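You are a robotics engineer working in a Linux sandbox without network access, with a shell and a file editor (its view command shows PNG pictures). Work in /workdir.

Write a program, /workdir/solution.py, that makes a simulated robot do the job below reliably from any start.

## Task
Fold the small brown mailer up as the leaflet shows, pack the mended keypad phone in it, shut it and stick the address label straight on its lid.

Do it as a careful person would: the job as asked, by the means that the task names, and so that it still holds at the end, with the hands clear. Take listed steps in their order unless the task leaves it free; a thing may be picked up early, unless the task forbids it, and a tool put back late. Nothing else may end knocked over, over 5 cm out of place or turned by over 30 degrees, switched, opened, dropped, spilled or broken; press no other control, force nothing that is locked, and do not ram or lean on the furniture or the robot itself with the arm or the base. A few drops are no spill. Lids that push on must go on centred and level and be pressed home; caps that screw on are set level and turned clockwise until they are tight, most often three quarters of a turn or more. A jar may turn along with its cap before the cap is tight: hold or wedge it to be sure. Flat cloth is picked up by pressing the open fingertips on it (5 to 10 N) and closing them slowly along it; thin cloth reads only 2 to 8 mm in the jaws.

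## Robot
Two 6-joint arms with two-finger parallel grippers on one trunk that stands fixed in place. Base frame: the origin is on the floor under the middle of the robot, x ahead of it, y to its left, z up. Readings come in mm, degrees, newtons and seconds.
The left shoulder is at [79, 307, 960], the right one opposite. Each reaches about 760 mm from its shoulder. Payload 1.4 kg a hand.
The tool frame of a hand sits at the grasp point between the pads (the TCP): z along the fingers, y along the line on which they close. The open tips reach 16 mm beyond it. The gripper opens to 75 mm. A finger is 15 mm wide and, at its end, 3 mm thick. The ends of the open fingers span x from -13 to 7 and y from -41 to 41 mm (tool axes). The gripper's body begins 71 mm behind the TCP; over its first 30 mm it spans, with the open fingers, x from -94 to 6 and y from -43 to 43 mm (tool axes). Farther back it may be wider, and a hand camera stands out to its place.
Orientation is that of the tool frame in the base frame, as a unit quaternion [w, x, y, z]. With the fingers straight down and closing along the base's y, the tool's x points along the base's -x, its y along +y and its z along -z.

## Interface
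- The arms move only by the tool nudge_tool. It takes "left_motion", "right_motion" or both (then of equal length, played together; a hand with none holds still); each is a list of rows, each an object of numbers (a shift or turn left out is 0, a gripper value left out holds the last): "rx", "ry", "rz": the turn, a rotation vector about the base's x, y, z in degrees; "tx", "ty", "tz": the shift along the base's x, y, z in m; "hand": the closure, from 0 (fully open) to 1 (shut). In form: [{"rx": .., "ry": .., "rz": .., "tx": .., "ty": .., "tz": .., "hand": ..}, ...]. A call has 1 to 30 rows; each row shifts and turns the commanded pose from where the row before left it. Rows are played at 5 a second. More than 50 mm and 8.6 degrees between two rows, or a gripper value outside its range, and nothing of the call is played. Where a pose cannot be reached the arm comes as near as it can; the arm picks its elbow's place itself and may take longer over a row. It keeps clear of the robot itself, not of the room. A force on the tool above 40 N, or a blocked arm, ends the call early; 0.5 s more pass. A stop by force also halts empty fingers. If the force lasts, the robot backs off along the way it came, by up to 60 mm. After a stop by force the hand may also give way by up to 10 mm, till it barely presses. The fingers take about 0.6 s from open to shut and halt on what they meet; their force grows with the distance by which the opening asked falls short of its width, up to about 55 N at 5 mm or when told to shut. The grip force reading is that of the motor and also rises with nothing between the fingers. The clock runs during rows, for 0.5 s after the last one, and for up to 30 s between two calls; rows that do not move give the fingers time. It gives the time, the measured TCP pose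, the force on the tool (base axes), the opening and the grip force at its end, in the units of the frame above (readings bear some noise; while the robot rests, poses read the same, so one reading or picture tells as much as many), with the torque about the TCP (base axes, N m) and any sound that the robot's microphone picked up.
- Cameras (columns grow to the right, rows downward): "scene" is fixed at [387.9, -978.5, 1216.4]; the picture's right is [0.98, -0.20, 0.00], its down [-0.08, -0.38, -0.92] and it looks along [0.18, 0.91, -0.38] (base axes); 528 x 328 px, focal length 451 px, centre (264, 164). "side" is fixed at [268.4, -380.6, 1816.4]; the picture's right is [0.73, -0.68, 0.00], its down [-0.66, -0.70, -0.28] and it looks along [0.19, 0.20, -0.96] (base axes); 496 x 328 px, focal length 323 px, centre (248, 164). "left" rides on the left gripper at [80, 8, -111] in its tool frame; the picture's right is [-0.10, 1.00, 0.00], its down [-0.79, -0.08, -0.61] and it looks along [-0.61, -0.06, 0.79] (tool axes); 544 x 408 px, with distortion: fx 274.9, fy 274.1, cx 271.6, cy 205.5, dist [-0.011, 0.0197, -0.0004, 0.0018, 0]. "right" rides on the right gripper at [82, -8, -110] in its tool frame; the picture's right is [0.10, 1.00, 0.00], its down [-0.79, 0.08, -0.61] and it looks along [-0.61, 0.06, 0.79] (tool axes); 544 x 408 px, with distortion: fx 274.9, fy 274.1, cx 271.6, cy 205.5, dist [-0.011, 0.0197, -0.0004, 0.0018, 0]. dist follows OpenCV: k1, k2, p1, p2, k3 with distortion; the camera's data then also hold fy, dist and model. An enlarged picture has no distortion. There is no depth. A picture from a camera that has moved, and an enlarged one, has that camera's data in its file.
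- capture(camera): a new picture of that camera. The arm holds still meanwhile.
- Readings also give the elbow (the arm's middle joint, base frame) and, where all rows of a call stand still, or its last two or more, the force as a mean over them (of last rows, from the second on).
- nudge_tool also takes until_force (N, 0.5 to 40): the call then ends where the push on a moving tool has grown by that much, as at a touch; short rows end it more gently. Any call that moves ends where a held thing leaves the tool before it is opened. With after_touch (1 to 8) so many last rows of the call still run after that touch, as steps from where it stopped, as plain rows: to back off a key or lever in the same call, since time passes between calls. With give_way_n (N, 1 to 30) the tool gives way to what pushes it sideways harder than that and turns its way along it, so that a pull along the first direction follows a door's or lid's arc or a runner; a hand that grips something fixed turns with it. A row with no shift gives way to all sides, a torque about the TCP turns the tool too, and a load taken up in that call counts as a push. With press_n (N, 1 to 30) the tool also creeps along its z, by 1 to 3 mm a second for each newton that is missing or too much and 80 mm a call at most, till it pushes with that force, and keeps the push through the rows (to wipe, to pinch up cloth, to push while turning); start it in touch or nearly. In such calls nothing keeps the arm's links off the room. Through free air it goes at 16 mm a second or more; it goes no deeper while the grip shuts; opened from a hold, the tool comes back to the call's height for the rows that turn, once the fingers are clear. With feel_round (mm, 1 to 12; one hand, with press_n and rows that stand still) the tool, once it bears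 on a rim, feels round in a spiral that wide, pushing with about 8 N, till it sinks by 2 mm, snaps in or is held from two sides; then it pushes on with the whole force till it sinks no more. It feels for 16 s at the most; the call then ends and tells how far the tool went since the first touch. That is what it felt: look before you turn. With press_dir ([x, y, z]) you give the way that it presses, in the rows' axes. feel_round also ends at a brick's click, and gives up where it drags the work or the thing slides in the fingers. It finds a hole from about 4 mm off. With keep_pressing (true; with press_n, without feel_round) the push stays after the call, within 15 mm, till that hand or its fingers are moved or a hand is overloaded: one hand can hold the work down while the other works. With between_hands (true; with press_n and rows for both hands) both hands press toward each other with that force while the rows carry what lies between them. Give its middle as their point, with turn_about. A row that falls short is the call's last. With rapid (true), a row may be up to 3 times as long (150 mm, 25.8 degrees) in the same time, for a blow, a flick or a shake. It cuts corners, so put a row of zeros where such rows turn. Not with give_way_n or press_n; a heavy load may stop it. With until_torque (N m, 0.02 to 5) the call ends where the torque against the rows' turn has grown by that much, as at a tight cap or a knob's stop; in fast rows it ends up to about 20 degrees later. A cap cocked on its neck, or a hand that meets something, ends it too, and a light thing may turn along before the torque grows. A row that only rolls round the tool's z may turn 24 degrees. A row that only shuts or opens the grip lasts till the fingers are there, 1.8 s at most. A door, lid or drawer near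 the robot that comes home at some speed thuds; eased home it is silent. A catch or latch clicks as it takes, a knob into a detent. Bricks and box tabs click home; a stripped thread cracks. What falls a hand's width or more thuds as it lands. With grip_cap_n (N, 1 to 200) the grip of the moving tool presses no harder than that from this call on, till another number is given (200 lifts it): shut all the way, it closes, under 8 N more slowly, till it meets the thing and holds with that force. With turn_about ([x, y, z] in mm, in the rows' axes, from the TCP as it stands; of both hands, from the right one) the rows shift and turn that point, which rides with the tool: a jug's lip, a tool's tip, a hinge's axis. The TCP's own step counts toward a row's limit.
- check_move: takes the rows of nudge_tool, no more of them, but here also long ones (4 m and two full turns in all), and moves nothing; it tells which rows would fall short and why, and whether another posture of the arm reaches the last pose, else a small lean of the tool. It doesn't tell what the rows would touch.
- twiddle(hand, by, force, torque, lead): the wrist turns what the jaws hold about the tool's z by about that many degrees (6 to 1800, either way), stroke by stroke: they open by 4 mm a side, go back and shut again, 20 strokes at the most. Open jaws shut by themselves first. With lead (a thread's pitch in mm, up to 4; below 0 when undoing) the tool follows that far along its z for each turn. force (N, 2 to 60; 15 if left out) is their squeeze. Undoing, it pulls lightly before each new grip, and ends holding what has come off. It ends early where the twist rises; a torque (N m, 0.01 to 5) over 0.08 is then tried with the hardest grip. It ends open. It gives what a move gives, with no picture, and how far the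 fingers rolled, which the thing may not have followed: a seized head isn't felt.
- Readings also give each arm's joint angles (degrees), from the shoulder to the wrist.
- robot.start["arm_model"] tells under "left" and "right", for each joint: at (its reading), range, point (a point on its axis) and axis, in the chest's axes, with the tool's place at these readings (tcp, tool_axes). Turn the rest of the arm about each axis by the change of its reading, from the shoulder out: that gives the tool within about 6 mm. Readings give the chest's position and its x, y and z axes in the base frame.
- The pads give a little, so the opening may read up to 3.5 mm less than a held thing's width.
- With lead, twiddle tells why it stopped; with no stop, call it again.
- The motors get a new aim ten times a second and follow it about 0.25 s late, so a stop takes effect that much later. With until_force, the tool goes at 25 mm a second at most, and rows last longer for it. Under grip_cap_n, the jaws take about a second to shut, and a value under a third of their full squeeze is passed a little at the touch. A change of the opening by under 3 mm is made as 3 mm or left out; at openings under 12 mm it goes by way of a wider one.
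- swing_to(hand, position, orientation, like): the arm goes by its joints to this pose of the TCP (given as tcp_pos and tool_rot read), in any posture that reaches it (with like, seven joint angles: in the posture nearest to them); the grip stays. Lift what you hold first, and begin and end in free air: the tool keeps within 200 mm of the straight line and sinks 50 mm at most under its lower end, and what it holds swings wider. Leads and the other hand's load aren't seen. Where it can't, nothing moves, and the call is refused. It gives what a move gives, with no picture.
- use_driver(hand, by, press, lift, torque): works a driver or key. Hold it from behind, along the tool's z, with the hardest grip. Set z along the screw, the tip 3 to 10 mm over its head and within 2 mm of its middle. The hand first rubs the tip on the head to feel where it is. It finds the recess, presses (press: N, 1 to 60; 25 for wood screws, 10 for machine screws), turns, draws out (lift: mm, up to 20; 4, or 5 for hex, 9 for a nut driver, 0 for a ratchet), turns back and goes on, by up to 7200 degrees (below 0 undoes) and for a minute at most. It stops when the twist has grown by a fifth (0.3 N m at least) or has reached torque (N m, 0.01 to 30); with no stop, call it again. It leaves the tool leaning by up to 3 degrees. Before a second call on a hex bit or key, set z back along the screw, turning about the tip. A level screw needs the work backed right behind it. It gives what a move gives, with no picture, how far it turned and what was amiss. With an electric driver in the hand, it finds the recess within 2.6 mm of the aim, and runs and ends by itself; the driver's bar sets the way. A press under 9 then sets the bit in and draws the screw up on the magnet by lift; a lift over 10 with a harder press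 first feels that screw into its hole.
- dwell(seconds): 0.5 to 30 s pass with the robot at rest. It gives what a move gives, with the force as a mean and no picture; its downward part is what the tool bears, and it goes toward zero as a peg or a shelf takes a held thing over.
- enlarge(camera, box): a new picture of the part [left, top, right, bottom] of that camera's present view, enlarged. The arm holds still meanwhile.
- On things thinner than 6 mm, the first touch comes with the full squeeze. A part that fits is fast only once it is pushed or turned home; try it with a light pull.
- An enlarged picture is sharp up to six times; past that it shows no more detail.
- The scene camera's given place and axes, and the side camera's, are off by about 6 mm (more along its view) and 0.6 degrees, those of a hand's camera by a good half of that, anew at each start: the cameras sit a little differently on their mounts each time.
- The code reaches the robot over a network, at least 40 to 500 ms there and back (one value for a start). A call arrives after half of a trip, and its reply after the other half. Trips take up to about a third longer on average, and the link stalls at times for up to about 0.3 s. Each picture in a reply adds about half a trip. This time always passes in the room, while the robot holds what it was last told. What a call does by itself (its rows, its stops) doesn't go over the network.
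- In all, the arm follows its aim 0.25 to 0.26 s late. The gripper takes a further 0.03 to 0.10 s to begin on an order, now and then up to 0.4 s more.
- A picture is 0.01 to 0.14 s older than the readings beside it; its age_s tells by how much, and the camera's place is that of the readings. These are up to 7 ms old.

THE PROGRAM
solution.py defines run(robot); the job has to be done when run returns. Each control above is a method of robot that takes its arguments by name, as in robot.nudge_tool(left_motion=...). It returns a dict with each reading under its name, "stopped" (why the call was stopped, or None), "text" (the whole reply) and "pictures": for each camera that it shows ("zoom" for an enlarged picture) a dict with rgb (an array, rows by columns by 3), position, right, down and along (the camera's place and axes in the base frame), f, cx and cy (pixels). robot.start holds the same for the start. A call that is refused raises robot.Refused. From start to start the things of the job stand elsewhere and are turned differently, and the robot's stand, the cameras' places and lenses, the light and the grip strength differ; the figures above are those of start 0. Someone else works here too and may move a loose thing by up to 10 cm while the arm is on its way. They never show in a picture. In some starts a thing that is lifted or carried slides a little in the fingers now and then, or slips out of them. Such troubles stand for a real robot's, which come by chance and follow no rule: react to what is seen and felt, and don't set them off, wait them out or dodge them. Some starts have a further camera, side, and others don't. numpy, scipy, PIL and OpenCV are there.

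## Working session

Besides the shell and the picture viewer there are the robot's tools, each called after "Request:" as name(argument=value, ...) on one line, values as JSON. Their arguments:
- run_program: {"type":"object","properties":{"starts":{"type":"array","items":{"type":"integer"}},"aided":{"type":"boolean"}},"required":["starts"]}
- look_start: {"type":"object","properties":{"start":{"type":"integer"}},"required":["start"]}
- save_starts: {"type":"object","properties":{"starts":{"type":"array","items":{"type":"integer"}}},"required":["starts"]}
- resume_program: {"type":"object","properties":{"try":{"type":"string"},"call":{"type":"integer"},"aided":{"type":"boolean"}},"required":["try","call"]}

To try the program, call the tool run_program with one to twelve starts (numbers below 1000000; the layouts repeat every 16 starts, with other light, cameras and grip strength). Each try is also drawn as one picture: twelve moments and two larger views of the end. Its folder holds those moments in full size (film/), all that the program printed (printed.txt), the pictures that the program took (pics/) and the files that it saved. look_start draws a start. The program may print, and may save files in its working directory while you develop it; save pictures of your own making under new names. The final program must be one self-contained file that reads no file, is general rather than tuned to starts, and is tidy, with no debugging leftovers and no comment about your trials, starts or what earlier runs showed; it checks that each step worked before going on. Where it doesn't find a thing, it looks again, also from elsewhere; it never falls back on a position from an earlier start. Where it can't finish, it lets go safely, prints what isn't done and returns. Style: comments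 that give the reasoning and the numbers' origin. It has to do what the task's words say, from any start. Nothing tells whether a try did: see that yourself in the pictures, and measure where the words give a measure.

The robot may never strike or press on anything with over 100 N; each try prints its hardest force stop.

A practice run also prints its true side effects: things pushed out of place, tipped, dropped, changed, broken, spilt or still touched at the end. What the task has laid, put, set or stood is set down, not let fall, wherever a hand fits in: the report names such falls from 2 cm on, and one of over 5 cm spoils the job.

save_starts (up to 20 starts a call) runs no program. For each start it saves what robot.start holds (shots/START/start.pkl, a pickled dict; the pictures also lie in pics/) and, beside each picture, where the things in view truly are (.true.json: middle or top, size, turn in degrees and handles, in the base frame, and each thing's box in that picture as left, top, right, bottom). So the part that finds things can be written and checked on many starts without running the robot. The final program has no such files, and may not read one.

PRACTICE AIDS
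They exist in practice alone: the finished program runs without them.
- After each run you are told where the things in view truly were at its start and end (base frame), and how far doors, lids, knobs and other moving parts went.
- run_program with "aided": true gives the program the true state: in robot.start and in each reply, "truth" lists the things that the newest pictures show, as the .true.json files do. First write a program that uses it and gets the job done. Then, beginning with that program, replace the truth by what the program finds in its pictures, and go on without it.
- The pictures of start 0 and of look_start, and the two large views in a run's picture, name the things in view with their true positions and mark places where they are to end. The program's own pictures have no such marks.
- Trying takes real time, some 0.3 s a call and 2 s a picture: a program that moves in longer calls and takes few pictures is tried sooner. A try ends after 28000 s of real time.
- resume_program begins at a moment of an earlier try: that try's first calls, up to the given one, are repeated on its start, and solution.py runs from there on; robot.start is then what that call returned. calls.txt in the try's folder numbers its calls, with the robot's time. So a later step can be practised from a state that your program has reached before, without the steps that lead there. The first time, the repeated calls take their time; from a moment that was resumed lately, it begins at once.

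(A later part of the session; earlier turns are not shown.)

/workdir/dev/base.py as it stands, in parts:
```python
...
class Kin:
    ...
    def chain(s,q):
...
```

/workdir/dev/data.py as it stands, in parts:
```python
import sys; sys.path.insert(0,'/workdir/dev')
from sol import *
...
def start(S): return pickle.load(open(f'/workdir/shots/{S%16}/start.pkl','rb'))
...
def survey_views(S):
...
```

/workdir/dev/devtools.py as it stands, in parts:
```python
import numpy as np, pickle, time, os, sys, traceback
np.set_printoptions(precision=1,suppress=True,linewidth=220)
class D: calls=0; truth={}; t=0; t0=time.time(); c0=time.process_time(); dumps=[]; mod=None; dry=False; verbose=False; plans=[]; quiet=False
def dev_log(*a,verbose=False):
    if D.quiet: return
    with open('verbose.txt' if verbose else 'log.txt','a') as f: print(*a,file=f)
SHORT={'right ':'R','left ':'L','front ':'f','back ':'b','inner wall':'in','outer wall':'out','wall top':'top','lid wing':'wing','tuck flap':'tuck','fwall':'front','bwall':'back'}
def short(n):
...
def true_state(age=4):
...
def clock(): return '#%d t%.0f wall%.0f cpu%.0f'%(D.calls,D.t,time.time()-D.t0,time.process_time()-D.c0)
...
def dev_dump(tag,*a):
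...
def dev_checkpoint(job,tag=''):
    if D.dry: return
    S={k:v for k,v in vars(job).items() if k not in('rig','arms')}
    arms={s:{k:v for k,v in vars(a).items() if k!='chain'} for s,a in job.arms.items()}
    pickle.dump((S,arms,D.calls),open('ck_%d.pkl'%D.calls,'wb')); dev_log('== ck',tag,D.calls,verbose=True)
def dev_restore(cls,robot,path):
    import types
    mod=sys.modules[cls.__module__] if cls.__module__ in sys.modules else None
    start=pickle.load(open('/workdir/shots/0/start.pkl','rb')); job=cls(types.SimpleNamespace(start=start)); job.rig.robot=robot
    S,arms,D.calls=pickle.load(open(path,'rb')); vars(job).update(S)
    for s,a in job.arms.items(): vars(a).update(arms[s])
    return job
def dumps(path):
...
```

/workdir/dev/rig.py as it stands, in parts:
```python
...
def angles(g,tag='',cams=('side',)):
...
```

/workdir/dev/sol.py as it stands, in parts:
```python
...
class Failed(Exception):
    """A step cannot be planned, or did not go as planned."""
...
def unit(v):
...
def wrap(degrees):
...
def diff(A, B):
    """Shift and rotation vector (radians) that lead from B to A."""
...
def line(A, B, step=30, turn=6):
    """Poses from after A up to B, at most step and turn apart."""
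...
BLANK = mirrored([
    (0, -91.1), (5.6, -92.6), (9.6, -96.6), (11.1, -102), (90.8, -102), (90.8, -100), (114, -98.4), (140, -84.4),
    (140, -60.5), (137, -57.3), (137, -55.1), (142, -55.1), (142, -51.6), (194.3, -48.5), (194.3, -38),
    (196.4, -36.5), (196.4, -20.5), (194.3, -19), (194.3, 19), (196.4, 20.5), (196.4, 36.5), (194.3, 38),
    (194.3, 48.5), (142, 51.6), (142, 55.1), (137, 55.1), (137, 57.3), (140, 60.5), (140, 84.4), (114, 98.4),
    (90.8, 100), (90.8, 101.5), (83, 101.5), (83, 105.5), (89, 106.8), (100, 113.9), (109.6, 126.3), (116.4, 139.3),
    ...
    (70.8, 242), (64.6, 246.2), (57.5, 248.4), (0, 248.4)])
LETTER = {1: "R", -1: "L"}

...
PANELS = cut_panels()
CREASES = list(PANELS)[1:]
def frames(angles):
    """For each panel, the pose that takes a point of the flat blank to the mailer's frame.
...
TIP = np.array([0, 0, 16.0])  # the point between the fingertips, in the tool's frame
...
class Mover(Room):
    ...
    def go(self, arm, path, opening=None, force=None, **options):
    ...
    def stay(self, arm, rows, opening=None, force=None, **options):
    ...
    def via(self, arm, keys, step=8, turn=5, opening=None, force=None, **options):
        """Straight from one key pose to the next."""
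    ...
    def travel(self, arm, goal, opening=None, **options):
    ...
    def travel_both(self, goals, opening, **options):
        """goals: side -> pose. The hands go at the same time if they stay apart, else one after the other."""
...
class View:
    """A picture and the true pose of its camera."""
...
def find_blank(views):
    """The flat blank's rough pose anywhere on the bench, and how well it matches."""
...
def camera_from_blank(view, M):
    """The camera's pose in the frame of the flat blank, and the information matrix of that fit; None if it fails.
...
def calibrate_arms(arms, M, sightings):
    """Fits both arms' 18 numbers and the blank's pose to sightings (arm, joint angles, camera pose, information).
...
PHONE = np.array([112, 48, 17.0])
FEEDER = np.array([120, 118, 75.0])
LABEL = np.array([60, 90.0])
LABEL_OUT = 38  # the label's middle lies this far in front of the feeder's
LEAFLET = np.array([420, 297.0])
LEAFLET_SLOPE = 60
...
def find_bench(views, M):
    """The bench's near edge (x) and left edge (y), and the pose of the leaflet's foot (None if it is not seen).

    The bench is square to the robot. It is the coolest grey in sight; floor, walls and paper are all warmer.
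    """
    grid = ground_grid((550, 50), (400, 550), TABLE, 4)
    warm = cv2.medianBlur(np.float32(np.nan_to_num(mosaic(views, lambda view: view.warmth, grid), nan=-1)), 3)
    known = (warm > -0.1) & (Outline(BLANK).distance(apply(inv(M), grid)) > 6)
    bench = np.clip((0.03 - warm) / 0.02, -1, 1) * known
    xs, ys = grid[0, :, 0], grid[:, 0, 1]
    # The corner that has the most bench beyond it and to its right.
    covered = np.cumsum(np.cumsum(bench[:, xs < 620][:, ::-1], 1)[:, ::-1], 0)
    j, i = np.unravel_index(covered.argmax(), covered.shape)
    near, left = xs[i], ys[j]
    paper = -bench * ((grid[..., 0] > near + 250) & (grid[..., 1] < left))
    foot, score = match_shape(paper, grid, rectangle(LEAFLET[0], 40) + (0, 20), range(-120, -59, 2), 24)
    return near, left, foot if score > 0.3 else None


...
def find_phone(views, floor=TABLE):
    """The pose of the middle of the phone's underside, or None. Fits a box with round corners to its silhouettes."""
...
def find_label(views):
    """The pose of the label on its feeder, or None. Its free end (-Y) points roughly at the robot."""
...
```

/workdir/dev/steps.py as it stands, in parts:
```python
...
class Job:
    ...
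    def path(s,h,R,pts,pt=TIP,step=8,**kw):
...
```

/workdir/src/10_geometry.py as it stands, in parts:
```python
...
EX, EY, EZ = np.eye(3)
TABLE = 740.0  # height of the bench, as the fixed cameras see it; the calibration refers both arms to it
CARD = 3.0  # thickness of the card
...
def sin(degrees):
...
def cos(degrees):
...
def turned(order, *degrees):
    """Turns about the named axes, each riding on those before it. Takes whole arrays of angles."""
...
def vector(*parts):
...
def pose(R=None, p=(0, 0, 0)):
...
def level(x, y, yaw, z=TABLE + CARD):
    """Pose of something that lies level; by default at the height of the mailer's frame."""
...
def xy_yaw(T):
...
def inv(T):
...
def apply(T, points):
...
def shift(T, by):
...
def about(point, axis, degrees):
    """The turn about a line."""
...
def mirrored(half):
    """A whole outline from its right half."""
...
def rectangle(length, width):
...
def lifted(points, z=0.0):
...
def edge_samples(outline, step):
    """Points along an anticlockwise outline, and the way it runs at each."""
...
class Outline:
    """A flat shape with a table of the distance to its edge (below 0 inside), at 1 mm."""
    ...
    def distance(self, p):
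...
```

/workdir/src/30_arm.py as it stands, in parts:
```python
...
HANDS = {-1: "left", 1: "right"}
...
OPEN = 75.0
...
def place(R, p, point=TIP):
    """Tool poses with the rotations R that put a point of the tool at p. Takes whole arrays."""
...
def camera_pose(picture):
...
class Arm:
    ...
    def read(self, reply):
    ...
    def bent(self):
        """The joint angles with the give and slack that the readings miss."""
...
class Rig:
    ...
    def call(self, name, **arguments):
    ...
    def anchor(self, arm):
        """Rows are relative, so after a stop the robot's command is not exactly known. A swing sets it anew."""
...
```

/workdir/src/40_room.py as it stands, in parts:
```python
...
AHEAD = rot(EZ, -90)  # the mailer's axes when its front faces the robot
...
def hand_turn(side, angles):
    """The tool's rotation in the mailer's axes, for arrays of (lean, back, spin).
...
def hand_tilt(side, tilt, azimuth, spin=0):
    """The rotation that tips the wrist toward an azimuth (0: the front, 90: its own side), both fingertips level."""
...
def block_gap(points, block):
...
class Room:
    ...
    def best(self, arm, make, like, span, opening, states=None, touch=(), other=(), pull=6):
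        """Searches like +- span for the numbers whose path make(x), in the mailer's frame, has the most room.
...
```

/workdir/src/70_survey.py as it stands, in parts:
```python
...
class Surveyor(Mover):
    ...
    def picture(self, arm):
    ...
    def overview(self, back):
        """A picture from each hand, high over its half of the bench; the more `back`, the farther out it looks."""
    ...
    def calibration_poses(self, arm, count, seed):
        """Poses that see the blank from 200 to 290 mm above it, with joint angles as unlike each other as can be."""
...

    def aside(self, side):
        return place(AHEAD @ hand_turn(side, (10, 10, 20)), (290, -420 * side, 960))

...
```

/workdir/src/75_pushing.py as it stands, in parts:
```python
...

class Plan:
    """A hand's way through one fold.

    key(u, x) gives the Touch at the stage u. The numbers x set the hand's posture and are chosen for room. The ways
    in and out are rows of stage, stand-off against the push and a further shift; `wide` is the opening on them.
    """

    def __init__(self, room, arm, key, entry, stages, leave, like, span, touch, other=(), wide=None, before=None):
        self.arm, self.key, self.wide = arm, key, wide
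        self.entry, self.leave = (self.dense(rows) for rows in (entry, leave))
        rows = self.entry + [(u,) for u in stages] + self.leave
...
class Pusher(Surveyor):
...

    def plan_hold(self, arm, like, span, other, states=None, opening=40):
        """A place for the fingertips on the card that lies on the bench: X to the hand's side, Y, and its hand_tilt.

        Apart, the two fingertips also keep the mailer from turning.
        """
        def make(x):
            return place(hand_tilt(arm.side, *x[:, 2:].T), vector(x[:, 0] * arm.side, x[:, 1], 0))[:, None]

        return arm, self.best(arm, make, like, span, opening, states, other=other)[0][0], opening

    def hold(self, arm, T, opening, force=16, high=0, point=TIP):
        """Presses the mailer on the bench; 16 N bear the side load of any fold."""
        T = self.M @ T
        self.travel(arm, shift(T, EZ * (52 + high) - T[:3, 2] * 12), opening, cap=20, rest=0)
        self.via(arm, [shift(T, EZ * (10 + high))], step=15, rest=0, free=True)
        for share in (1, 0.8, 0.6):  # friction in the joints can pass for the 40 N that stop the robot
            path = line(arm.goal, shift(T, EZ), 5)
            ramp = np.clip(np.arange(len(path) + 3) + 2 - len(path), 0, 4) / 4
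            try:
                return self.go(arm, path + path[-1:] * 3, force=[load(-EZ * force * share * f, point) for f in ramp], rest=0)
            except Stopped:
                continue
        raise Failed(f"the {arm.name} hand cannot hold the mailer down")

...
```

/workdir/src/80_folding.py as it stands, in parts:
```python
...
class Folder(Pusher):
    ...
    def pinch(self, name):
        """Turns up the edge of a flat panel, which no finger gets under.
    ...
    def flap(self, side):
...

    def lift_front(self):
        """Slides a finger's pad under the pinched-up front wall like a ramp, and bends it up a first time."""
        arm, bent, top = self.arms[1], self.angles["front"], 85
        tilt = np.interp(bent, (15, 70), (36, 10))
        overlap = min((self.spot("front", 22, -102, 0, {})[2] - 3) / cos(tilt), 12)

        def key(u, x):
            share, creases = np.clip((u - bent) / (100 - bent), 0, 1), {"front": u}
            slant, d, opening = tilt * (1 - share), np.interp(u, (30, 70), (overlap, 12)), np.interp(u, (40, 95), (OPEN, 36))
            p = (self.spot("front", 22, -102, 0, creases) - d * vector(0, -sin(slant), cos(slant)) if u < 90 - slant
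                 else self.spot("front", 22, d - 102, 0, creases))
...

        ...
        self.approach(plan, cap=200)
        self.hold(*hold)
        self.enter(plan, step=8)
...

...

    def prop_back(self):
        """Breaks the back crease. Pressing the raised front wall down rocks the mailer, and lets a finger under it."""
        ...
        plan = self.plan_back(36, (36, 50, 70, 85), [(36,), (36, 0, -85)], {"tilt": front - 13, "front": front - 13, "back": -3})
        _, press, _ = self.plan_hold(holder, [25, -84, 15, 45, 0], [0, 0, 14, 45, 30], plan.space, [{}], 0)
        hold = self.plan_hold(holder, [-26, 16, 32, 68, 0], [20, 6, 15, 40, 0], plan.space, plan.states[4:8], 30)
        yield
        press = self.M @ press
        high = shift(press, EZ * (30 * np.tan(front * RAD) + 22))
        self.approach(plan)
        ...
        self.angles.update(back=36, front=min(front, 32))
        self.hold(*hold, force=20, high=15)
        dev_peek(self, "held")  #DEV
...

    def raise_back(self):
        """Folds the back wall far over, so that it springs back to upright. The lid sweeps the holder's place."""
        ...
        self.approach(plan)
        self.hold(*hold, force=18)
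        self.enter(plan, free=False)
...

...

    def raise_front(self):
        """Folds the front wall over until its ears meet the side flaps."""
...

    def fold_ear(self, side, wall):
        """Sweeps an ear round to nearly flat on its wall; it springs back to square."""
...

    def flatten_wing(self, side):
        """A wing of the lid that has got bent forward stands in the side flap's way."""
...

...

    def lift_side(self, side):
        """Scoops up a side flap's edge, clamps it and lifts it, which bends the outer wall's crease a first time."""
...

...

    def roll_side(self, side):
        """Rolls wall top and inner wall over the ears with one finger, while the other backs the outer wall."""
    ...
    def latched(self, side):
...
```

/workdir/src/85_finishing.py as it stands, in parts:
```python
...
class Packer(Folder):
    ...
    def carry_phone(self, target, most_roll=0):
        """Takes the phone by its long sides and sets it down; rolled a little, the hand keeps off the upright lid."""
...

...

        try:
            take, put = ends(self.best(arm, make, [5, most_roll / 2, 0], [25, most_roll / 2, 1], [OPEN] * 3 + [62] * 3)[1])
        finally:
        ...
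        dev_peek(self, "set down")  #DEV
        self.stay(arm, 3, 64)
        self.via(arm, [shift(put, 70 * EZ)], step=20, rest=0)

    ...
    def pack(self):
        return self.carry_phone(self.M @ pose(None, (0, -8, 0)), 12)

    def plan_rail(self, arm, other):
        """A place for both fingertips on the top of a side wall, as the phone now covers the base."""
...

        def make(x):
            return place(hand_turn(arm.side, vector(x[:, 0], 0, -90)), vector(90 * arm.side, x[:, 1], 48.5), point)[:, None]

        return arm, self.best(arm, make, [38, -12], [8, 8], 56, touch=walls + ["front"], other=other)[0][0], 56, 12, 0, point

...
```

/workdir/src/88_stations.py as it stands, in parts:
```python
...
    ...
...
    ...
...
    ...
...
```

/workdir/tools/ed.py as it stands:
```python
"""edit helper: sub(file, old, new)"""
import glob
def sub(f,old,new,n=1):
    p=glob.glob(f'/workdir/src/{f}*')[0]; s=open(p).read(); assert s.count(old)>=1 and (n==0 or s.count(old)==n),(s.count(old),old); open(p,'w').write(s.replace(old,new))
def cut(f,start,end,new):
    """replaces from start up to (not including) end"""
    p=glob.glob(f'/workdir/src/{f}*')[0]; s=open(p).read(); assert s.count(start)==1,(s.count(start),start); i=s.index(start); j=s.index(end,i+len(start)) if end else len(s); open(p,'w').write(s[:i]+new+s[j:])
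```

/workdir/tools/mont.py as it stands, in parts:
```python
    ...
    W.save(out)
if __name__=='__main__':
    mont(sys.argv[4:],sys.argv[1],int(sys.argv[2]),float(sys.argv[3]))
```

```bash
        self.leave(plan)
        self.unhold(hold[0])
        self.angles[name] = rest

    def fold_wing(self, side):
        return self.twist(LETTER[side] + "wing", side, 142, lambda x: (side * x[..., 2], x[..., 1]), [42, 172, 106], [8, 4, 2])

    def fold_tuck(self):
        """The wrist cannot turn far enough by itself, so the lid is leaned back for the last part."""
        lid = self.angles["lid"]
        return self.twist("tuck", -1, 100, lambda x: (-x[..., 1], 222), [30, 0], [15, 25],
                          lambda u: {"lid": np.interp(u, (65, 100), (lid, -24))})

    def shut_lid(self):
        """Takes lid and tuck flap between the fingers like a V, swings that down into the box and presses it home."""
        arm, lid, tuck = self.arms[-1], min(self.angles["lid"], 20), self.angles["tuck"]
        # Lid and tuck, the front finger's stand-off, the gap behind the lid, the distance from the crease, more tilt.
        table = [(lid, tuck, 22, 14, 33, 16), (lid, tuck, 7, 14, 33, 10), (max(lid, 4), max(70, tuck), 1, 14, 31, 4),
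                 (max(lid, 7), max(92, tuck + 8), 1, 12, 30, 0), (max(lid, 12), 112, 0, 7, 30, 0), (20, 130, 0, 0, 30, 0)]

        def key(u, x):
            """Up to stage 5 the V forms; from there on u - 5 is the angle by which it has swung down."""
            a, b, off, gap, r, more = between(table, u)
            creases, turn = {"lid": a, "tuck": b}, hand_turn(-1, vector(x[..., 0], x[..., 1] + more, 90))
            p, behind = self.spot("tuck", 8, 207 + r, off, creases), self.spot("lid", 8, 207, gap, creases)
            normal = frames(self.state(**creases))["lid"][:3, 2]
            opening = (behind - p) @ normal / (turn[..., 1] @ normal)
            point, swing = TIP - EY * opening[..., None] / 2, max(u - 5, 0)
            T = about((0, 54, 46.5), EX, swing) @ place(turn, p, point)
            return Touch(T, -EZ, {"lid": a + swing, "tuck": b}, opening - 3 * (swing > 0), point)

        plan = Plan(self, arm, key, [(0,), (1,)], (2, 3, 4, 5, 20, 40, 61), [], [10, -8], [15, 12], ["tuck", "lid", "front"])
        yield
        self.approach(plan, cap=40)
        self.enter(plan, step=10)
        self.exact(arm, plan.at(1).point)
        force = self.guide(plan, (1, 2, 3, 4, 5), -2 * EZ, 14, 3.5, EY)
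        self.work(arm, [plan.at(5).pose] * 2, plan.at(5.01).opening, force, rest=0)
        for first, last, down in ((5, 20, 3.2), (20, 40, 2.4), (40, 61, 2.5)):
            self.work(arm, [plan.at(u).pose for u in np.linspace(first, last, 5)[1:]], None, -down * EZ)
            dev_log("  swung", self.tip(arm) - apply(plan.at(last).pose, TIP), arm.width, verbose=True)  #DEV
            dev_peek(self, "swung")  #DEV
        self.press_home(arm, plan.at(61).pose, 56)
        self.angles.update(lid=90, tuck=90)

    def press_home(self, arm, T, tilt):
        """The finger on the lid stays and presses, while the other one opens out of the way over the front wall."""
        on_lid, upright = apply(T, TIP + EY * arm.width / 2), rot(EX, -tilt) @ T[:3, :3]
        depth = on_lid[2] - LID_TOP - 2
        # The hand's tilt, the opening, how far the finger has sunk, and its force.
        table = [(tilt, arm.width, 0, 3), (30, arm.width + 2, 0, 3), (15, arm.width + 9, 0, 3), (6, 44, 2, 3),
                 (6, 56, 10, 4), (6, 56, depth, 7), (6, 56, depth, 15)]
        for u in range(1, len(table)):
            tilts, openings, sunk, forces = np.transpose([between(table, v) for v in (u - 0.67, u - 0.33, u)])
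            points = TIP + EY * openings[:, None] / 2
            self.work(arm, place(turned("XZ", tilts, 0) @ upright, on_lid - EZ * sunk[:, None], points), openings,
                      -EZ * forces[:, None], points)
            dev_peek(self, "home %d" % u)  #DEV
        self.rig.dwell(5)
        self.stay(arm, 3, None, [-8 * EZ, -3 * EZ, 0 * EZ], rest=0)
        self.via(arm, [shift(arm.goal, 70 * EZ)], rest=0)
E
cat > src/88_stations.py <<'E'


# ---------------------------------------------------------------------------------------------------- making room
RIMS = {name: edge_samples(panel.outline.points, 25)[0] for name, panel in PANELS.items()}


class Stager(Packer):
    """Moves the mailer to where the next step has room, and the phone out of the way."""

    def leeway(self, places, ignore=()):
        """The mm that the mailer has to spare at places (x, y, yaw): to other things, and before it tips off the bench."""
        points = np.vstack([apply(F, RIMS[name]) for name, F in frames(self.angles).items()])
        points = points @ np.swapaxes(turned("ZX", places[..., 2], 0), -1, -2) + lifted(places[..., None, :2], TABLE + CARD)
        gaps = [block_gap(points, block).min(-1) + 12 * (name == "trunk")
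                for name, block in self.blocks.items() if name not in ignore]
        return np.min(gaps + [places[..., 0] - self.near - 60, self.left - 90 - places[..., 1]], 0)

    def way(self, goal, ignore=()):
        """The best of many ways to slide the mailer to a place, each through two others; and its leeway."""
        rng, start, middle = np.random.default_rng(0), xy_yaw(self.M), np.array([0, 45, 0])

        def moved(places, sign):  # the blank needs least room when it turns about its middle
            return places + sign * (turned("ZX", places[..., 2], 0) @ middle)

        turn = wrap(goal[2] - start[2])
        ends = [moved(np.array([start, (*goal[:2], start[2] + t)]), 1) for t in (turn, turn - 360 * np.sign(turn))[:1 + (abs(turn) > 100)]]
        keys = np.repeat([np.linspace(*pair, 4) for pair in ends], 150, 0)
        keys[:, 1:3] += rng.normal(0, (45, 60, abs(turn) / 5), (len(keys), 2, 3)) * (np.arange(len(keys)) % 150 / 100)[:, None, None]
        t = np.linspace(0, 1, 7)[1:, None]
        ways = moved((keys[:, :-1, None] * (1 - t) + keys[:, 1:, None] * t).reshape(len(keys), -1, 3), -1)
        allowance = max(0, 15 - self.leeway(start, ignore)) * np.linspace(1, -1, ways.shape[1]).clip(0)  # to get out of a tight spot
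        leeway = (self.leeway(ways, ignore) + allowance).min(1)
        lengths = np.linalg.norm(np.diff(keys, axis=1) * (1, 1, 2), axis=-1).sum(1)
        k = np.argmax(np.minimum(leeway, 20) - lengths / 40)
        return np.vstack([start, ways[k]]), leeway[k]

    def stroke(self, way):
        """Slides the mailer along the first part of a way, under the open fingertips of the hand that suits it best."""
        way = way[:max(2, np.sum(np.maximum.accumulate(np.abs(way[:, 2] - way[0, 2])) < 75))]
        moves = np.array([inv(self.M) @ level(*p) for p in way])
        sampled = moves[np.linspace(0, len(way) - 1, 4).astype(int)]
        flat, plans = self.angles["back"] < 15, []
        for arm in self.arms.values():
            def make(x):
                return sampled @ place(hand_tilt(arm.side, x[:, 2], x[:, 3]), vector(x[:, 0], x[:, 1], 0))[:, None]

            azimuth = 50 - arm.side * wrap(way[[0, -1], 2].mean() + 90)
            try:
                self.cramp = 0
                T = self.best(arm, make, [0, 35 * flat - 4, 12, azimuth], [20, 10, 12, 70], 60, [self.angles] + [{}] * 3)[0][0]
                plans.append((self.cramp - arm.side * -way[:, 1].mean() / 50, arm.side, T))
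            except Failed:
                continue
        if not plans:
            raise Failed("neither hand can slide the mailer")
        _, side, T = min(plans)
        arm, grip, force = self.arms[side], self.M @ moves @ T, SLIDE_N
        self.hold(arm, T, 60, force)
        path = [T for a, b in zip(grip, grip[1:]) for T in line(a, b, 8, 4)]
        steps = np.diff([apply(T, TIP) for T in [grip[0]] + path], axis=0)
        self.go(arm, path, force=unit(steps) * SLIDE_MU * force - force * EZ)
        dev_log("  slid", arm.name, way[0], way[-1], "tip lag", apply(arm.goal, TIP) - apply(arm.pose(), TIP), diff(arm.goal, arm.pose())[5] / RAD)  #DEV
        self.M = level(*way[-1]) @ level(*xy_yaw(inv(T) @ inv(level(*way[-1])) @ arm.pose()) * 0, 0)
        self.go(arm, [arm.pose()] * 2, force=[-force / 2 * EZ, 0 * EZ], rest=0)
        self.unhold(arm)

    def rate(self, step, place):
        """The room that a step would lack with the mailer at a place."""
        here, self.M, self.cramp = self.M, level(*place), 0
        try:
            next(step())
            return self.cramp
        except Failed:
            return np.inf
        finally:
            self.M = here

    def station(self, step, liked):
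        """A place where the step has clearly more room than it has here, or None."""
        here = xy_yaw(self.M)
        cramp = self.rate(step, here) + max(0, 8 - self.leeway(here)) if abs(wrap(here[2] + 90)) < 45 else np.inf
        if cramp <= 4:
            return None
        places = liked + np.stack(np.meshgrid(range(-140, 81, 20), range(-120, 121, 30), range(-24, 25, 12)), -1).reshape(-1, 3)
        cost = np.linalg.norm((places - liked) * (1, 0.7, 2), axis=1) + 8 * np.maximum(0, 25 - self.leeway(places, ["phone"]))
        best, tried = (cramp - 4, None), []
        for p in places[np.argsort(cost)]:
            if best[0] <= 2 or len(tried) == 8:
                break
            if all(np.linalg.norm((p - q) * (1, 0.7, 2)) > 35 for q in tried):
                tried.append(p)
                rated = self.rate(step, p) + max(0, 8 - self.leeway(p, ["phone"])) + len(tried) / 2
                best = min(best, (rated, p), key=lambda pair: pair[0])
        dev_log("  station", here, round(cramp), "->", best, len(tried))  #DEV
        return best[1]

    def phone_place(self, way):
        """Where to put the phone so that it is clear of the mailer's way and the hands' work; None if it is already."""
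        def clearance(places):
            turns = turned("ZX", places[:, 2], 0)
            points = lifted(rectangle(*PHONE[:2]) * [[[1]], [[(0, 1)][0][1]]][0]) @ np.swapaxes(turns, 1, 2) + lifted(places[:, None, :2], TABLE + 8)
            return points
        return None
E
echo
```

```text
(no output)
```

```bash
cd /workdir && python3 - <<'E'
import sys; sys.path.insert(0,'tools')
from ed import *
s=open('src/88_stations.py').read()
s=s[:s.index('    def phone_place')]+'''    def phone_place(self, way):
        """Where to put the phone so that it is clear of the mailer's way and of the hands' work; None if it is."""
        grid = np.meshgrid(np.arange(self.near + 35, 640, 15), np.arange(-50, self.left - 30, 15), range(0, 180, 30))
        places = np.vstack([xy_yaw(self.phone), np.stack(grid, -1).reshape(-1, 3)])
        rim = spread_out(edge_samples(rectangle(*PHONE[:2]), 16)[0], places, TABLE + 8)
        clear = np.min([WORK_AREA.distance(apply(inv(level(*way[-1])), rim)) + 10]
                       + [BLANK_SHAPE.distance(apply(inv(level(*p)), rim)) - 10 for p in way], 0).min(1)
        # The open fingers need 20 mm beside the phone, and the gripper's body 50 beside anything tall.
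        gaps = [block_gap(rim, block).min(1) - 40 for name, block in self.blocks.items() if name != "phone"]
        gaps += [rim[..., 0].min(1) - self.near + 5, self.left - rim[..., 1].max(1) + 5,
                 560 - np.linalg.norm(places[:, :2] - self.arms[-1].chain.points[0, :2], axis=1)]
        score = np.minimum(np.min([clear] + gaps, 0), 20) - np.linalg.norm(places - places[0], axis=1) / 60
        dev_log("  phone clear", round(clear[0]), places[score.argmax()], round(score.max()), verbose=True)  #DEV
        return level(*places[score.argmax()], TABLE) if clear[0] < min(5, score.max() - 5) else None
'''
s=s.replace('''

class Stager''','''BLANK_SHAPE = Outline(BLANK)
WORK_AREA = Outline(mirrored([(150, -115), (250, -65), (250, 170), (110, 260)]))  # where the hands come low


def spread_out(points, places, z):
    """The points of a thing at each of many places (x, y, yaw)."""
    return points @ np.swapaxes(turned("ZX", places[..., 2], 0), -1, -2) + lifted(places[..., None, :2], z)


class Stager''')
s=s.replace('''        points = np.vstack([apply(F, RIMS[name]) for name, F in frames(self.angles).items()])
        points = points @ np.swapaxes(turned("ZX", places[..., 2], 0), -1, -2) + lifted(places[..., None, :2], TABLE + CARD)
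''','''        points = np.vstack([apply(F, RIMS[name]) for name, F in frames(self.angles).items()])
        points = spread_out(points, places, TABLE + CARD)
''')
s=s.replace("self.cramp - arm.side * -way[:, 1].mean() / 50","self.cramp + arm.side * way[:, 1].mean() / 50")
s=s.replace("level(*way[-1]) @ level(*xy_yaw(inv(T) @ inv(level(*way[-1])) @ arm.pose()) * 0, 0)","level(*way[-1])")
s=s.replace('''        here, self.M, self.cramp = self.M, level(*place), 0
        try:''','''        here, blocks, self.M, self.cramp = self.M, self.blocks, level(*place), 0
        self.blocks = {name: block for name, block in blocks.items() if name not in ignore}
        try:''').replace("            self.M = here\n","            self.M, self.blocks = here, blocks\n").replace("def rate(self, step, place):","def rate(self, step, place, ignore=()):").replace("self.rate(step, p) +",'self.rate(step, p, ["phone"]) +')
s=s.replace("RIMS =","SLIDE_N, SLIDE_MU = 8, 0.5\nRIMS =")
open('src/88_stations.py','w').write(s)
sub('55','(Outline(BLANK).distance','(BLANK_SHAPE.distance'); sub('88','BLANK_SHAPE = Outline(BLANK)\n',''); sub('20','LETTER =','BLANK_SHAPE = Outline(BLANK)\nLETTER =')
s=open('src/70_survey.py').read()
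s=s[:s.index('    def aside')]+'''    def parking(self, side):
        return place(AHEAD @ hand_turn(side, (10, 5, 20)), (320, self.M[1, 3] / 2 - 320 * side, 940))

    def park(self):
        self.travel_both({side: self.parking(side) for side in HANDS}, 0, cap=20, rest=0)

    def calibrate(self):
        sightings = []
        for side, arm in self.arms.items():
            aside = place(AHEAD @ hand_turn(-side, (10, 10, 20)), (290, 420 * side, 960))
            self.travel_both({-side: aside, side: arm.goal}, 0)
            for T in self.calibration_poses(arm, 7, 0):
                self.travel(arm, T, rest=2)
                view = self.picture(arm)
                fit = camera_from_blank(view, self.M)
                if fit:
                    sightings.append((arm, arm.bent(), *fit))
        self.M, misfits = calibrate_arms(self.arms, self.M, sightings)
        dev_log("  misfits", misfits)  #DEV

    def note_phone(self, phone):
        self.phone, self.blocks["phone"] = phone, (shift(phone, EZ * PHONE[2] / 2), PHONE / 2)

    def note_label(self, label):
        self.label = label
        self.blocks["feeder"] = (label @ pose(None, (0, LABEL_OUT, -FEEDER[2] / 2)), FEEDER / 2)
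        self.blocks["label"] = (label, np.r_[LABEL / 2, 1])

    def survey(self):
        for arm in self.arms.values():
            self.rig.anchor(arm)
        views = self.overview(5) + self.overview(35)
        fixed = [View(p, camera_pose(p)) for name, p in self.rig.robot.start["pictures"].items() if name not in HANDS.values()]
        self.M, score = find_blank(views + fixed)
        self.calibrate()
        views = self.overview(5) + self.overview(35)
        self.white = {side: view.white for side, view in zip(self.arms, views)}
        dev_gauge(self)  #DEV
        dev_dump("overview2", views, self.M)  #DEV
        self.near, self.left, foot = find_bench(views, self.M)
        board = foot @ about((0, 0, 0), EX, LEAFLET_SLOPE) @ pose(None, (0, LEAFLET[1] / 2, -40))
        self.blocks["leaflet"] = (board, np.r_[LEAFLET / 2, 40])
        self.note_phone(find_phone(views))
        self.note_label(find_label(views))
        dev_log("  bench", self.near, self.left, xy_yaw(foot), "phone", xy_yaw(self.phone), "label", xy_yaw(self.label))  #DEV

    def viewpoint(self, arm):
        """Each hand sees the mailer aslant from its own side, in the upper part of its picture, above the fingers."""
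        height = max(apply(F, lifted(PANELS[name].outline.points))[:, 2].max() for name, F in frames(self.angles).items())
        target = apply(self.M, (0, 45 if self.angles["back"] < 50 else 5, min(height / 3, 45)))

        def make(x):
            R = AHEAD @ hand_tilt(arm.side, x[:, 0], x[:, 1])
            camera = target - R @ (-sin(18), 0, cos(18)) * x[:, 2:]
            return inv(self.M) @ place(R, camera, arm.mount[:3, 3])[:, None]

        return self.M @ self.best(arm, make, [20, 48, 330], [12, 15, 50], 0)[0][0]

    def look(self):
        self.travel_both({side: self.viewpoint(arm) for side, arm in self.arms.items()}, 0, cap=20, rest=2)
        views = [self.picture(arm) for arm in self.arms.values()]
        dev_look(self, views)  #DEV
        self.park()
'''
open('src/70_survey.py','w').write(s)
E
cat > src/90_job.py <<'E'


# ---------------------------------------------------------------------------------------------------- the job
class Job(Stager):
    def __init__(self, robot):
        super().__init__(robot)
        self.tries, self.slides, self.packed = Counter(), Counter(), False

    def to_do(self):
        """The steps that the mailer still needs, in order: method, arguments, most tries, and the place it likes."""
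        a = self.angles
        if not (self.latched(-1) or self.latched(1)):
            if a["back"] < 22:
                for name in ("Lin", "Rin", "front"):
                    if a[name] < (20 if name == "front" else 17):
                        yield "pinch", (name,), 7, (410, 20, -85)
                if a["front"] < 30:
                    yield "lift_front", (), 4, (410, 20, -85)
                yield "prop_back", (), 4, (410, 28, -76)
            ears = [a[letter + ear] for letter in "LR" for ear in ("fear", "bear")]
            if a["back"] < 74 and max(ears) < 45:
                yield "raise_back", (), 3, (410, 28, -76)
            if a["front"] < 74 and max(ears) < 45:
                yield "raise_front", (), 3, (400, 40, -76)
        for side in (1, -1):
            for wall in ("back", "front"):
                if a[LETTER[side] + wall[0] + "ear"] < 70 and not self.latched(side):
                    yield "fold_ear", (side, wall), 3, (400, 40, -76)
        for side, liked in ((-1, (400, 39, -66)), (1, (430, 90, -95))):
            if not self.latched(side):
                if a[LETTER[side] + "wing"] > 8:
                    yield "flatten_wing", (side,), 3, liked
                if self.flap(side) < 16:
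                    yield "pinch", (LETTER[side] + "in",), 10, liked
                if a[LETTER[side] + "out"] < 25:
                    yield "lift_side", (side,), 4, liked
                yield "roll_side", (side,), 5, liked
        if not self.packed:
            yield "pack", (), 4, (420, 0, -90)
        if a["lid"] < 84:
            for side in (1, -1):
                if a[LETTER[side] + "wing"] < 68:
                    yield "fold_wing", (side,), 3, None
            if a["tuck"] < 42:
                yield "fold_tuck", (), 3, None
            yield "shut_lid", (), 5, None

    def advance(self):
        """Does one thing toward the first step that is open. False if none is left that may be tried."""
        for name, arguments, most, liked in self.to_do():
            if self.tries[name, arguments] < most:
                break
        else:
            return False

        def step():
            return getattr(self, name)(*arguments)

        dev_log(">>", name, *arguments)  #DEV
        goal = self.station(step, np.array(liked)) if liked and not self.packed and self.slides[name, arguments] < 6 else None
        if goal is not None:
            self.slides[name, arguments] += 1
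            spot = self.phone_place(self.way(goal, ["phone"])[0])
            if spot is not None:
                dev_log("  move phone", xy_yaw(spot))  #DEV
                list(self.carry_phone(spot))
                self.note_phone(spot)
                return True
            way, leeway = self.way(goal)
            dev_log("  way", round(leeway))  #DEV
            if leeway > -5 and np.linalg.norm((way[-1] - way[0]) * (1, 1, 3)) > 15:
                self.stroke(way)
                return True
        self.tries[name, arguments] += 1
        list(step())
        self.packed |= name == "pack"
        return True

    def withdraw(self):
        """After a step that went wrong: no more load, fingers open, hands up."""
        for arm in self.arms.values():
            if arm.pose()[2, 3] < TABLE + 215:
                try:
                    self.go(arm, [arm.pose()] * 2, min(OPEN, arm.width + 20), rest=0)
                    self.via(arm, [shift(arm.goal, 35 * EZ - 30 * arm.goal[:3, 2])], step=12, rest=0)
                except Failed:
                    continue

    def finish(self):
        while True:
            dev_checkpoint(self)  #DEV
            try:
                if not self.advance():
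                    return
            except Failed as failure:
                dev_log("  FAILED", failure)  #DEV
                self.withdraw()
            self.look()


def run(robot):
    job = Job(robot)
    job.survey()
    job.park()
    job.finish()
E
cat >> dev/devtools.py <<'E'
D.peek=False; D.G=None; D.aided=True; D.stop=None
def _level(x,y,yaw):
    c,s=np.cos(np.radians(yaw)),np.sin(np.radians(yaw)); return np.array([[c,-s,0,x],[s,c,0,y],[0,0,1,743.],[0,0,0,1]])
def dev_gauge(job):
    m,A=true_state(50)
    if m is not None: job.G=job.M@np.linalg.inv(_level(*m))
def zoom_box(job,name,half,z=40):
    p=job.fixed[name]; d=job.M[:3,3]+[0,0,z]-p['position']; c=np.array([d@p['right'],d@p['down']])/(d@p['along'])*p['f']+[p['cx'],p['cy']]; h=half*p['f']/(d@p['along'])
    H,W=p['shape'][:2]; return [int(max(0,c[0]-h*1.3)),int(max(0,c[1]-h)),int(min(W,c[0]+h*1.3)),int(min(H,c[1]+h))]
def fixed_cams(job):
    if not hasattr(job,'fixed'): job.fixed={n:dict({k:np.array(v) for k,v in p.items() if k in('position','right','down','along','f','cx','cy')},shape=p['rgb'].shape) for n,p in job.rig.robot.start['pictures'].items() if n in('scene','side')}
def state_text(A): return ' '.join('%s=%d'%(k,round(v)) for k,v in sorted(A.items()) if abs(v)>=2.5)
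def dev_peek(job,tag):
    if not D.peek or D.dry: return
    fixed_cams(job); job.rig.call('enlarge',camera='scene',box=zoom_box(job,'scene',130)); m,A=true_state(1)
    dev_log('   ~',tag,'#%d'%D.calls,m,state_text(A))
def dev_look(job,views):
    fixed_cams(job); r=job.rig.call('enlarge',camera='scene',box=zoom_box(job,'scene',190,50))
    m,A=true_state(3); prior=(job.M.copy(),dict(job.angles)); ph=D.truth.get('mended keypad phone')
    if m is not None: job.M=job.G@_level(*m)
    job.angles.update({k:v for k,v in A.items() if k in job.angles})
    dev_dump('look',views,prior,(job.M,dict(job.angles),list(A)),{k:v for k,v in r['pictures']['zoom'].items()},job.G)
    if ph and not job.packed and D.calls-ph['call']<3:
        P=job.G@_level(*ph['centre'][:2],ph['yaw']); P[2,3]=740; job.note_phone(P)
    M=job.M; dev_log('[%s]'%clock(),np.array([M[0,3],M[1,3],np.degrees(np.arctan2(M[1,0],M[0,0]))]).round(),state_text(job.angles),'' if len(A)==16 else 'unseen '+' '.join(k for k in job.angles if k not in A))
E
python3 tools/build.py only
cat > /tmp/dry/maps.py <<'E'
import sys; sys.path.insert(0,'/workdir/dev')
from data import *
job=Job(types.SimpleNamespace(start=start(0)))
W=dict(front=82,back=82,Lin=22,Rin=22); E=dict(W,Lfear=85,Rfear=85,Lbear=85,Rbear=85); E.update(front=78,back=78)
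L=dict(E,Lout=90,Ltop=78,Lin=101,front=90,back=89); B=dict(L,Rout=90,Rtop=78,Rin=101)
STEPS={'pinchL':('pinch',('Lin',),{}),'pinchR':('pinch',('Rin',),{}),'pinchF':('pinch',('front',),{}),'lift_front':('lift_front',(),dict(front=22)),'prop':('prop_back',(),dict(front=41,Lin=22,Rin=22)),
'back':('raise_back',(),dict(front=32,back=42,Lin=22,Rin=22)),'front':('raise_front',(),dict(W,front=32)),'Rbear':('fold_ear',(1,'back'),W),'Rfear':('fold_ear',(1,'front'),dict(W,Rbear=85)),'Lbear':('fold_ear',(-1,'back'),dict(W,Rbear=85,Rfear=85)),'Lfear':('fold_ear',(-1,'front'),dict(E,Lfear=0)),
'wingflat':('flatten_wing',(1,),dict(E,Rwing=20)),'pinchL2':('pinch',('Lin',),dict(E,Lin=10)),'liftL':('lift_side',(-1,),E),'rollL':('roll_side',(-1,),dict(E,Lout=42,Lin=30)),'liftR':('lift_side',(1,),L),'rollR':('roll_side',(1,),dict(L,Rout=42,Rin=30)),
'pack':('pack',(),B),'wingR':('fold_wing',(1,),B),'wingL':('fold_wing',(-1,),dict(B,Rwing=81)),'tuck':('fold_tuck',(),dict(B,Rwing=81,Lwing=81)),'shut':('shut_lid',(),dict(B,Rwing=81,Lwing=81,tuck=55))}
def rate(k,p):
    n,a,A=STEPS[k]; job.angles={**dict.fromkeys(CREASES,0.),**A}; D.plans.clear(); job.M=level(*p); job.note_phone(level(450,330,0,740)); job.blocks.pop('phone')
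    return job.rate(lambda:getattr(job,n)(*a),np.array(p))
if __name__=='__main__':
  for k in sys.argv[1:] or STEPS:
    t=time.time(); p={'rollR':(430,90,-95),'liftR':(430,90,-95)}.get(k,(420,0,-90) if list(STEPS).index(k)>16 else (410,30,-76))
    try: c=rate(k,p); print(k,round(c,1),[(round(b),c) for a,b,c,d in D.plans],round(time.time()-t,1))
    except Exception as e: print(k,traceback.format_exc()[-500:])
E
cd /tmp/dry; python3 maps.py
```

```text
2011 lines
pinchL 0 [(21, 'bench')] 0.0
pinchR 0 [(16, 'reach')] 0.0
pinchF 0 [(10, 'reach')] 0.0
lift_front 0 [(18, 'front'), (10, 'other arm')] 0.2
prop 5.0 [(3, 'Lwing'), (26, 'bench'), (-5, 'base')] 0.7
back 0 [(3, 'Lwing'), (7, 'front')] 0.9
front 0 [(12, 'front'), (7, 'other arm')] 1.0
Rbear 0 [(11, 'Rwing'), (10, 'Lin')] 0.6
Rfear 0 [(7, 'tuck'), (11, 'tuck')] 0.6
Lbear 0 [(11, 'Lwing'), (6, 'front')] 0.6
Lfear 0 [(11, 'front'), (9, 'tuck')] 0.6
wingflat 0 [(10, 'reach'), (13, 'front')] 0.4
pinchL2 0 [(8, 'Lfear')] 0.1
liftL 0 [(10, 'tuck'), (11, 'other arm')] 0.5
rollL 0 [(10, 'Lwing'), (15, 'tuck'), (9, 'Rfear')] 1.0
liftR 0 [(1, 'tuck'), (6, 'Ltop')] 0.7
rollR 0 [(8, 'lid'), (10, 'front')] 0.5
pack 6.6 [(-7, 'front')] 0.2
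wingR 0 [(4, 'tuck'), (10, 'other arm')] 0.7
wingL 0 [(4, 'tuck'), (10, 'other arm')] 0.7
tuck 0 [(7, 'tuck'), (10, 'Rwing')] 0.7
shut 0 [(10, 'reach')] 0.4
```

```bash
cd /workdir && python3 - <<'E'
import sys; sys.path.insert(0,'tools')
from ed import *
sub('80','plan.states[4:8], 30','plan.states[5:9], 30')
sub('85','pose(None, (0, -8, 0)), 12)','pose(None, (0, -2, 0)), 12)'); sub('85','[62] * 3','[60] * 3'); sub('85','self.stay(arm, 3, 64)','self.stay(arm, 3, 62)')
E
python3 tools/build.py only; cd /tmp/dry; cat > map2.py <<'E'
from maps import *
for k in list(STEPS)[int(sys.argv[1])::2]:
    s=''
    for yaw in (-105,-90,-75):
        for y in (-60,0,60,120):
            for x in (320,360,400,440,480):
                c=rate(k,(x,y,yaw)); s+='X' if c>99 else '#' if c>9.5 else '.' if c<.5 else str(round(c))
            s+=' '
        s+='| '
    print('%-10s'%k,s,flush=True)
E
export OMP_NUM_THREADS=1 OPENBLAS_NUM_THREADS=1; (timeout 570 python3 map2.py 0 > m0.txt &  timeout 570 python3 map2.py 1 > m1.txt; wait); paste -d'\n' m0.txt m1.txt
```

```text
2011 lines
pinchL     ..... ..... ..... ..... | ..... ..... ..... ..... | ..... ..... ..... ..... | 
pinchR     ..... ..... ..... ..... | ..... ..... ..... ..... | ..... ..... ..... ..... | 
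pinchF     ..... ..... ..... ..... | ..... ..... ..... ....X | ....X ....X ...1X ...XX | 
lift_front X.... X.... X.... X.... | X.... X.... X.... X.... | X.... X.... X.... X.... | 
prop       ...XX ...XX ...XX ..XXX | ..... ..... ..... ....X | ..... ..... ..... ..... | 
back       5.2XX 5.2XX 5.6XX 547XX | #.... #.... #...3 #..16 | #.... #.... #.... #.... | 
front      X##.. X##.. X##.. X##.. | X#... X#... X#... X#... | #.... #.... #.... #.... | 
Rbear      ..... ..... ..... ..... | ..... ..... ..... ..... | ..... ..... ..... ..... | 
Rfear      ..... ..4.. ..2.. ..7.. | ..... ..... .1... ..... | ..... ..... ..... ..... | 
Lbear      ..... ..... ..... ..... | ..... ..... ..... ..... | ..... ..... ..... ..... | 
Lfear      ..... ..... ..... ..... | ..... ..... ..... ..... | ..... ..... ..8.. ..... | 
wingflat   ..... ..... ..... ..... | ..... ..... ..... ..... | ..... ..... ..... ....1 | 
pinchL2    ..... ..... ..... ..... | 1.... 3.... 5.... 6.... | X.... X.... X.... X3... | 
liftL      ..... ..... ..... ..... | ..... ..... ..... ..... | #2... #2... #2... #2... | 
rollL      ..... XX62. XXXXX XXXXX | ..... ..... ..... XX2.. | X.... X.... X.... X.... | 
liftR      X#... X#... X#... X#..1 | #.... #.... #.... #.... | ..... ..... ..... ..... | 
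rollR      X8... X8... X8... X8... | #.... #.... #.... #.... | ..... ..... ..... ..... | 
pack       .1244 12335 23445 34567 | ..123 ...13 ...12 .1233 | ..... ...11 ..... ..... | 
wingR      52..2 X64XX XXXXX XXXXX | XXX2. ....5 236XX XXXXX | XXXXX XXXXX 132XX 3XXXX | 
wingL      132XX XXXXX XXXXX XXXXX | 236XX ....5 XXX2. XXXXX | XXXXX X64XX 42..2 ..... | 
tuck       136XX XXXXX XXXXX XXXXX | ....X ....6 XXX23 XXXXX | ..... ..... ..... ..... | 
shut       1..XX ....X ....1 ..... | ...6X ....X ..... ..... | ....X ..... ..... ..... | 
```

```bash
cd /workdir && python3 - <<'E'
import sys,re; sys.path.insert(0,'tools')
from ed import *
sub('75','states=None, opening=40):','states=None, opening=40, moves=STILL):')
sub('75','''            return place(hand_tilt(arm.side, *x[:, 2:].T), vector(x[:, 0] * arm.side, x[:, 1], 0))[:, None]

        return arm, self.best(arm, make, like, span, opening, states, other=other)[0][0], opening
''','''            return moves @ place(hand_tilt(arm.side, *x[:, 2:].T), vector(x[:, 0] * arm.side, x[:, 1], 0))[:, None]

        return Hold(arm, self.best(arm, make, like, span, opening, states, other=other)[0][0], opening)
''')
sub('75','''

class Plan:''','''Hold = namedtuple("Hold", "arm pose opening force point", defaults=(16, TIP))  # 16 N bear the side load of any fold
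STILL = np.eye(4)[None]


class Plan:''')
sub('75','''    def hold(self, arm, T, opening, force=16, high=0, point=TIP):
        """Presses the mailer on the bench; 16 N bear the side load of any fold."""
        T = self.M @ T
''','''    def hold(self, hold, high=0):
        """Presses the mailer on the bench."""
        arm, T, opening, force, point = hold._replace(pose=self.M @ hold.pose)
''')
for f in ('80_folding','85_finishing'):
    s=open(f'src/{f}.py').read()
    s=s.replace('self.hold(*hold)','self.hold(hold)').replace('hold[0]','hold.arm').replace('self.hold(*hold, force=20, high=15)','self.hold(hold._replace(force=20), high=15)').replace('self.hold(*hold, force=18)','self.hold(hold._replace(force=18))')
    s=s.replace('_, press, _ = self.plan_hold(','press = self.plan_hold(').replace('press = self.M @ press\n','press = self.M @ press.pose\n')
    open(f'src/{f}.py','w').write(s)
sub('85','def plan_rail(self, arm, other):','def plan_rail(self, arm, other, states=None, moves=STILL):')
sub('85','return place(hand_turn(arm.side, vector(x[:, 0], 0, -90))','return moves @ place(hand_turn(arm.side, vector(x[:, 0], 0, -90))')
sub('85','''return arm, self.best(arm, make, [38, -12], [8, 8], 56, touch=walls + ["front"], other=other)[0][0], 56, 12, 0, point''','''return Hold(arm, self.best(arm, make, [38, -12], [8, 8], 56, states, walls + ["front"], other)[0][0], 56, 12, point)''')
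cut('88','        flat, plans = ','        dev_log("  slid"','''        states, holds = [self.angles] + [{}] * 3, []
        for side, arm in self.arms.items():
            self.cramp = side * way[:, 1].mean() / 50
            like = [0, 35 * (self.angles["back"] < 15) - 4, 12, 45 - side * wrap(way[[0, -1], 2].mean() + 90), 0]
            try:
                hold = (self.plan_rail(arm, (), states, sampled) if self.packed
                        else self.plan_hold(arm, like, [20, 10, 12, 70, 0], (), states, 60, sampled))
                holds.append((self.cramp, side, hold))
            except Failed:
                continue
        if not holds:
            raise Failed("neither hand can slide the mailer")
        hold = min(holds)[2]._replace(force=SLIDE_N)
        arm, grips, force = hold.arm, self.M @ moves @ hold.pose, hold.force
        self.hold(hold)
        path = [T for a, b in zip(grips, grips[1:]) for T in line(a, b, 8, 4)]
        steps = np.diff([apply(T, TIP) for T in [grips[0]] + path], axis=0)
        self.go(arm, path, force=unit(steps) * SLIDE_MU * force - force * EZ)
''')
s=open('src/90_job.py').read()
s=re.sub(r', (\(4\d\d, \d+, -\d+\)|liked|None)\n','\n',s)
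s=s.replace('for side, liked in ((-1, (400, 39, -66)), (1, (430, 90, -95))):','for side in (-1, 1):').replace('most, liked in','most in').replace(', most tries, and the place it likes',' and most tries')
s=s.replace('self.station(step, np.array(liked)) if liked and not self.packed and self.slides','self.station(step) if self.slides')
s=s.replace('spot = self.phone_place(self.way(goal, ["phone"])[0])','spot = None if self.packed else self.phone_place(self.way(goal, ["phone"])[0])')
open('src/90_job.py','w').write(s)
sub('88','def station(self, step, liked):','def station(self, step):'); sub('88','places = liked +','places = HOME +'); sub('88','(places - liked)','(places - HOME)')
sub('88','RIMS =','HOME = np.array([410, 10, -88])  # x, y and yaw of the mailer that suit both arms in nearly all steps\nRIMS =')
s=open('dev/devtools.py').read()
s=s.replace("    if D.quiet: return\n","    if D.quiet: return\n    if a and a[0]=='>>' and D.stop and D.stop(*a[1:]): raise StopRun\n")
s=s.replace("def dev_log","class StopRun(Exception): pass\ndef dev_log")
s=s.replace("arms={s:{k:v for k,v in vars(a).items() if k!='chain'} for s,a in job.arms.items()}","arms={s:dict(vars(a),chain=vars(a.chain)) for s,a in job.arms.items()}")
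s=s.replace("for s,a in job.arms.items(): vars(a).update(arms[s])","for s,a in job.arms.items():\n        vars(a.chain).update(arms[s].pop('chain',{})); vars(a).update(arms[s])")
s=s.replace("dev_log('== ck',tag,D.calls,verbose=True)","D.ck=D.calls")
s=s.replace("    with open('verbose.txt' if verbose else 'log.txt','a') as f: print(*a,file=f)","    if a[0]=='>>': a=(*a,'@%d'%D.ck)\n    for n in ['verbose.txt']+['log.txt']*(not verbose):\n        with open(n,'a') as f: print(*a,file=f)")
s=s.replace("class D: calls=0;","class D: ck=0; calls=0;")
s+='''def dev_run(Job,robot,ck=None,first=None):
    try:
        if ck: job=dev_restore(Job,robot,glob.glob('/workdir/runs/%s_start*/ck_%d.pkl'%ck[:2] if len(ck)<3 else '/workdir/runs/%s_start%d/ck_%d.pkl'%(ck[0],ck[2],ck[1]))[0])
        else: job=Job(robot); job.survey(); job.park()
        if first: first(job)
        job.finish()
    except StopRun: pass
    except Exception: dev_log(traceback.format_exc()[-900:])
    dev_log('END',clock())
'''
s=s.replace("import numpy as np,","import numpy as np, glob,")
open('dev/devtools.py','w').write(s)
E
cat > tools/go.sh <<'E'
#!/bin/bash
# go.sh 'setup code' [ck tuple] [first]
cd /workdir; printf 'def run(robot):\n    %s\n    dev_run(Job,robot,%s,%s)\n' "${1:-pass}" "${2:-None}" "${3:-None}" > /tmp/extra.py; python3 tools/build.py /tmp/extra.py
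E
chmod +x tools/go.sh; tools/go.sh 'D.stop=lambda n,*a: n in("lift_front","prop_back")'
cat > /tmp/dry/stat.py <<'E'
E
rm /tmp/dry/stat.py; cat > /tmp/dry/sta.py <<'E'
from maps import *
import sol
for S in RUNS:
    if S in (0,3): continue
    cal,ov,M=survey_views(S); j=Job(types.SimpleNamespace(start=start(S))); j.M=M
    j.near,j.left,foot=find_bench(ov,M); j.blocks["leaflet"]=(foot@about((0,0,0),EX,60)@pose(None,(0,LEAFLET[1]/2,-40)),np.r_[LEAFLET/2,40]); j.note_phone(find_phone(ov)); j.note_label(find_label(ov))
    t=time.time(); g=j.station(lambda:j.pinch('Lin')); 
    if g is None: print(S,xy_yaw(M),'stay',round(j.leeway(xy_yaw(M)))); continue
    w,l=j.way(g,['phone']); sp=j.phone_place(w); print(S,xy_yaw(M),round(j.leeway(xy_yaw(M))),g,round(j.leeway(g,['phone'])),'way',round(l),'phone',xy_yaw(j.phone),sp if sp is None else xy_yaw(sp),j.near,j.left,round(time.time()-t,1))
E
cd /tmp/dry; python3 sta.py
```

```text
2017 linesTraceback (most recent call last):
  File "/tmp/dry/sta.py", line 7, in <module>
    t=time.time(); g=j.station(lambda:j.pinch('Lin'));
                     ~~~~~~~~~^^^^^^^^^^^^^^^^^^^^^^^
  File "/workdir/dev/sol.py", line 1891, in station
    dev_log("  station", here, round(cramp), "->", best, len(tried))  #DEV
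                               ~~~~~^^^^^^^
OverflowError: cannot convert float infinity to integer
```

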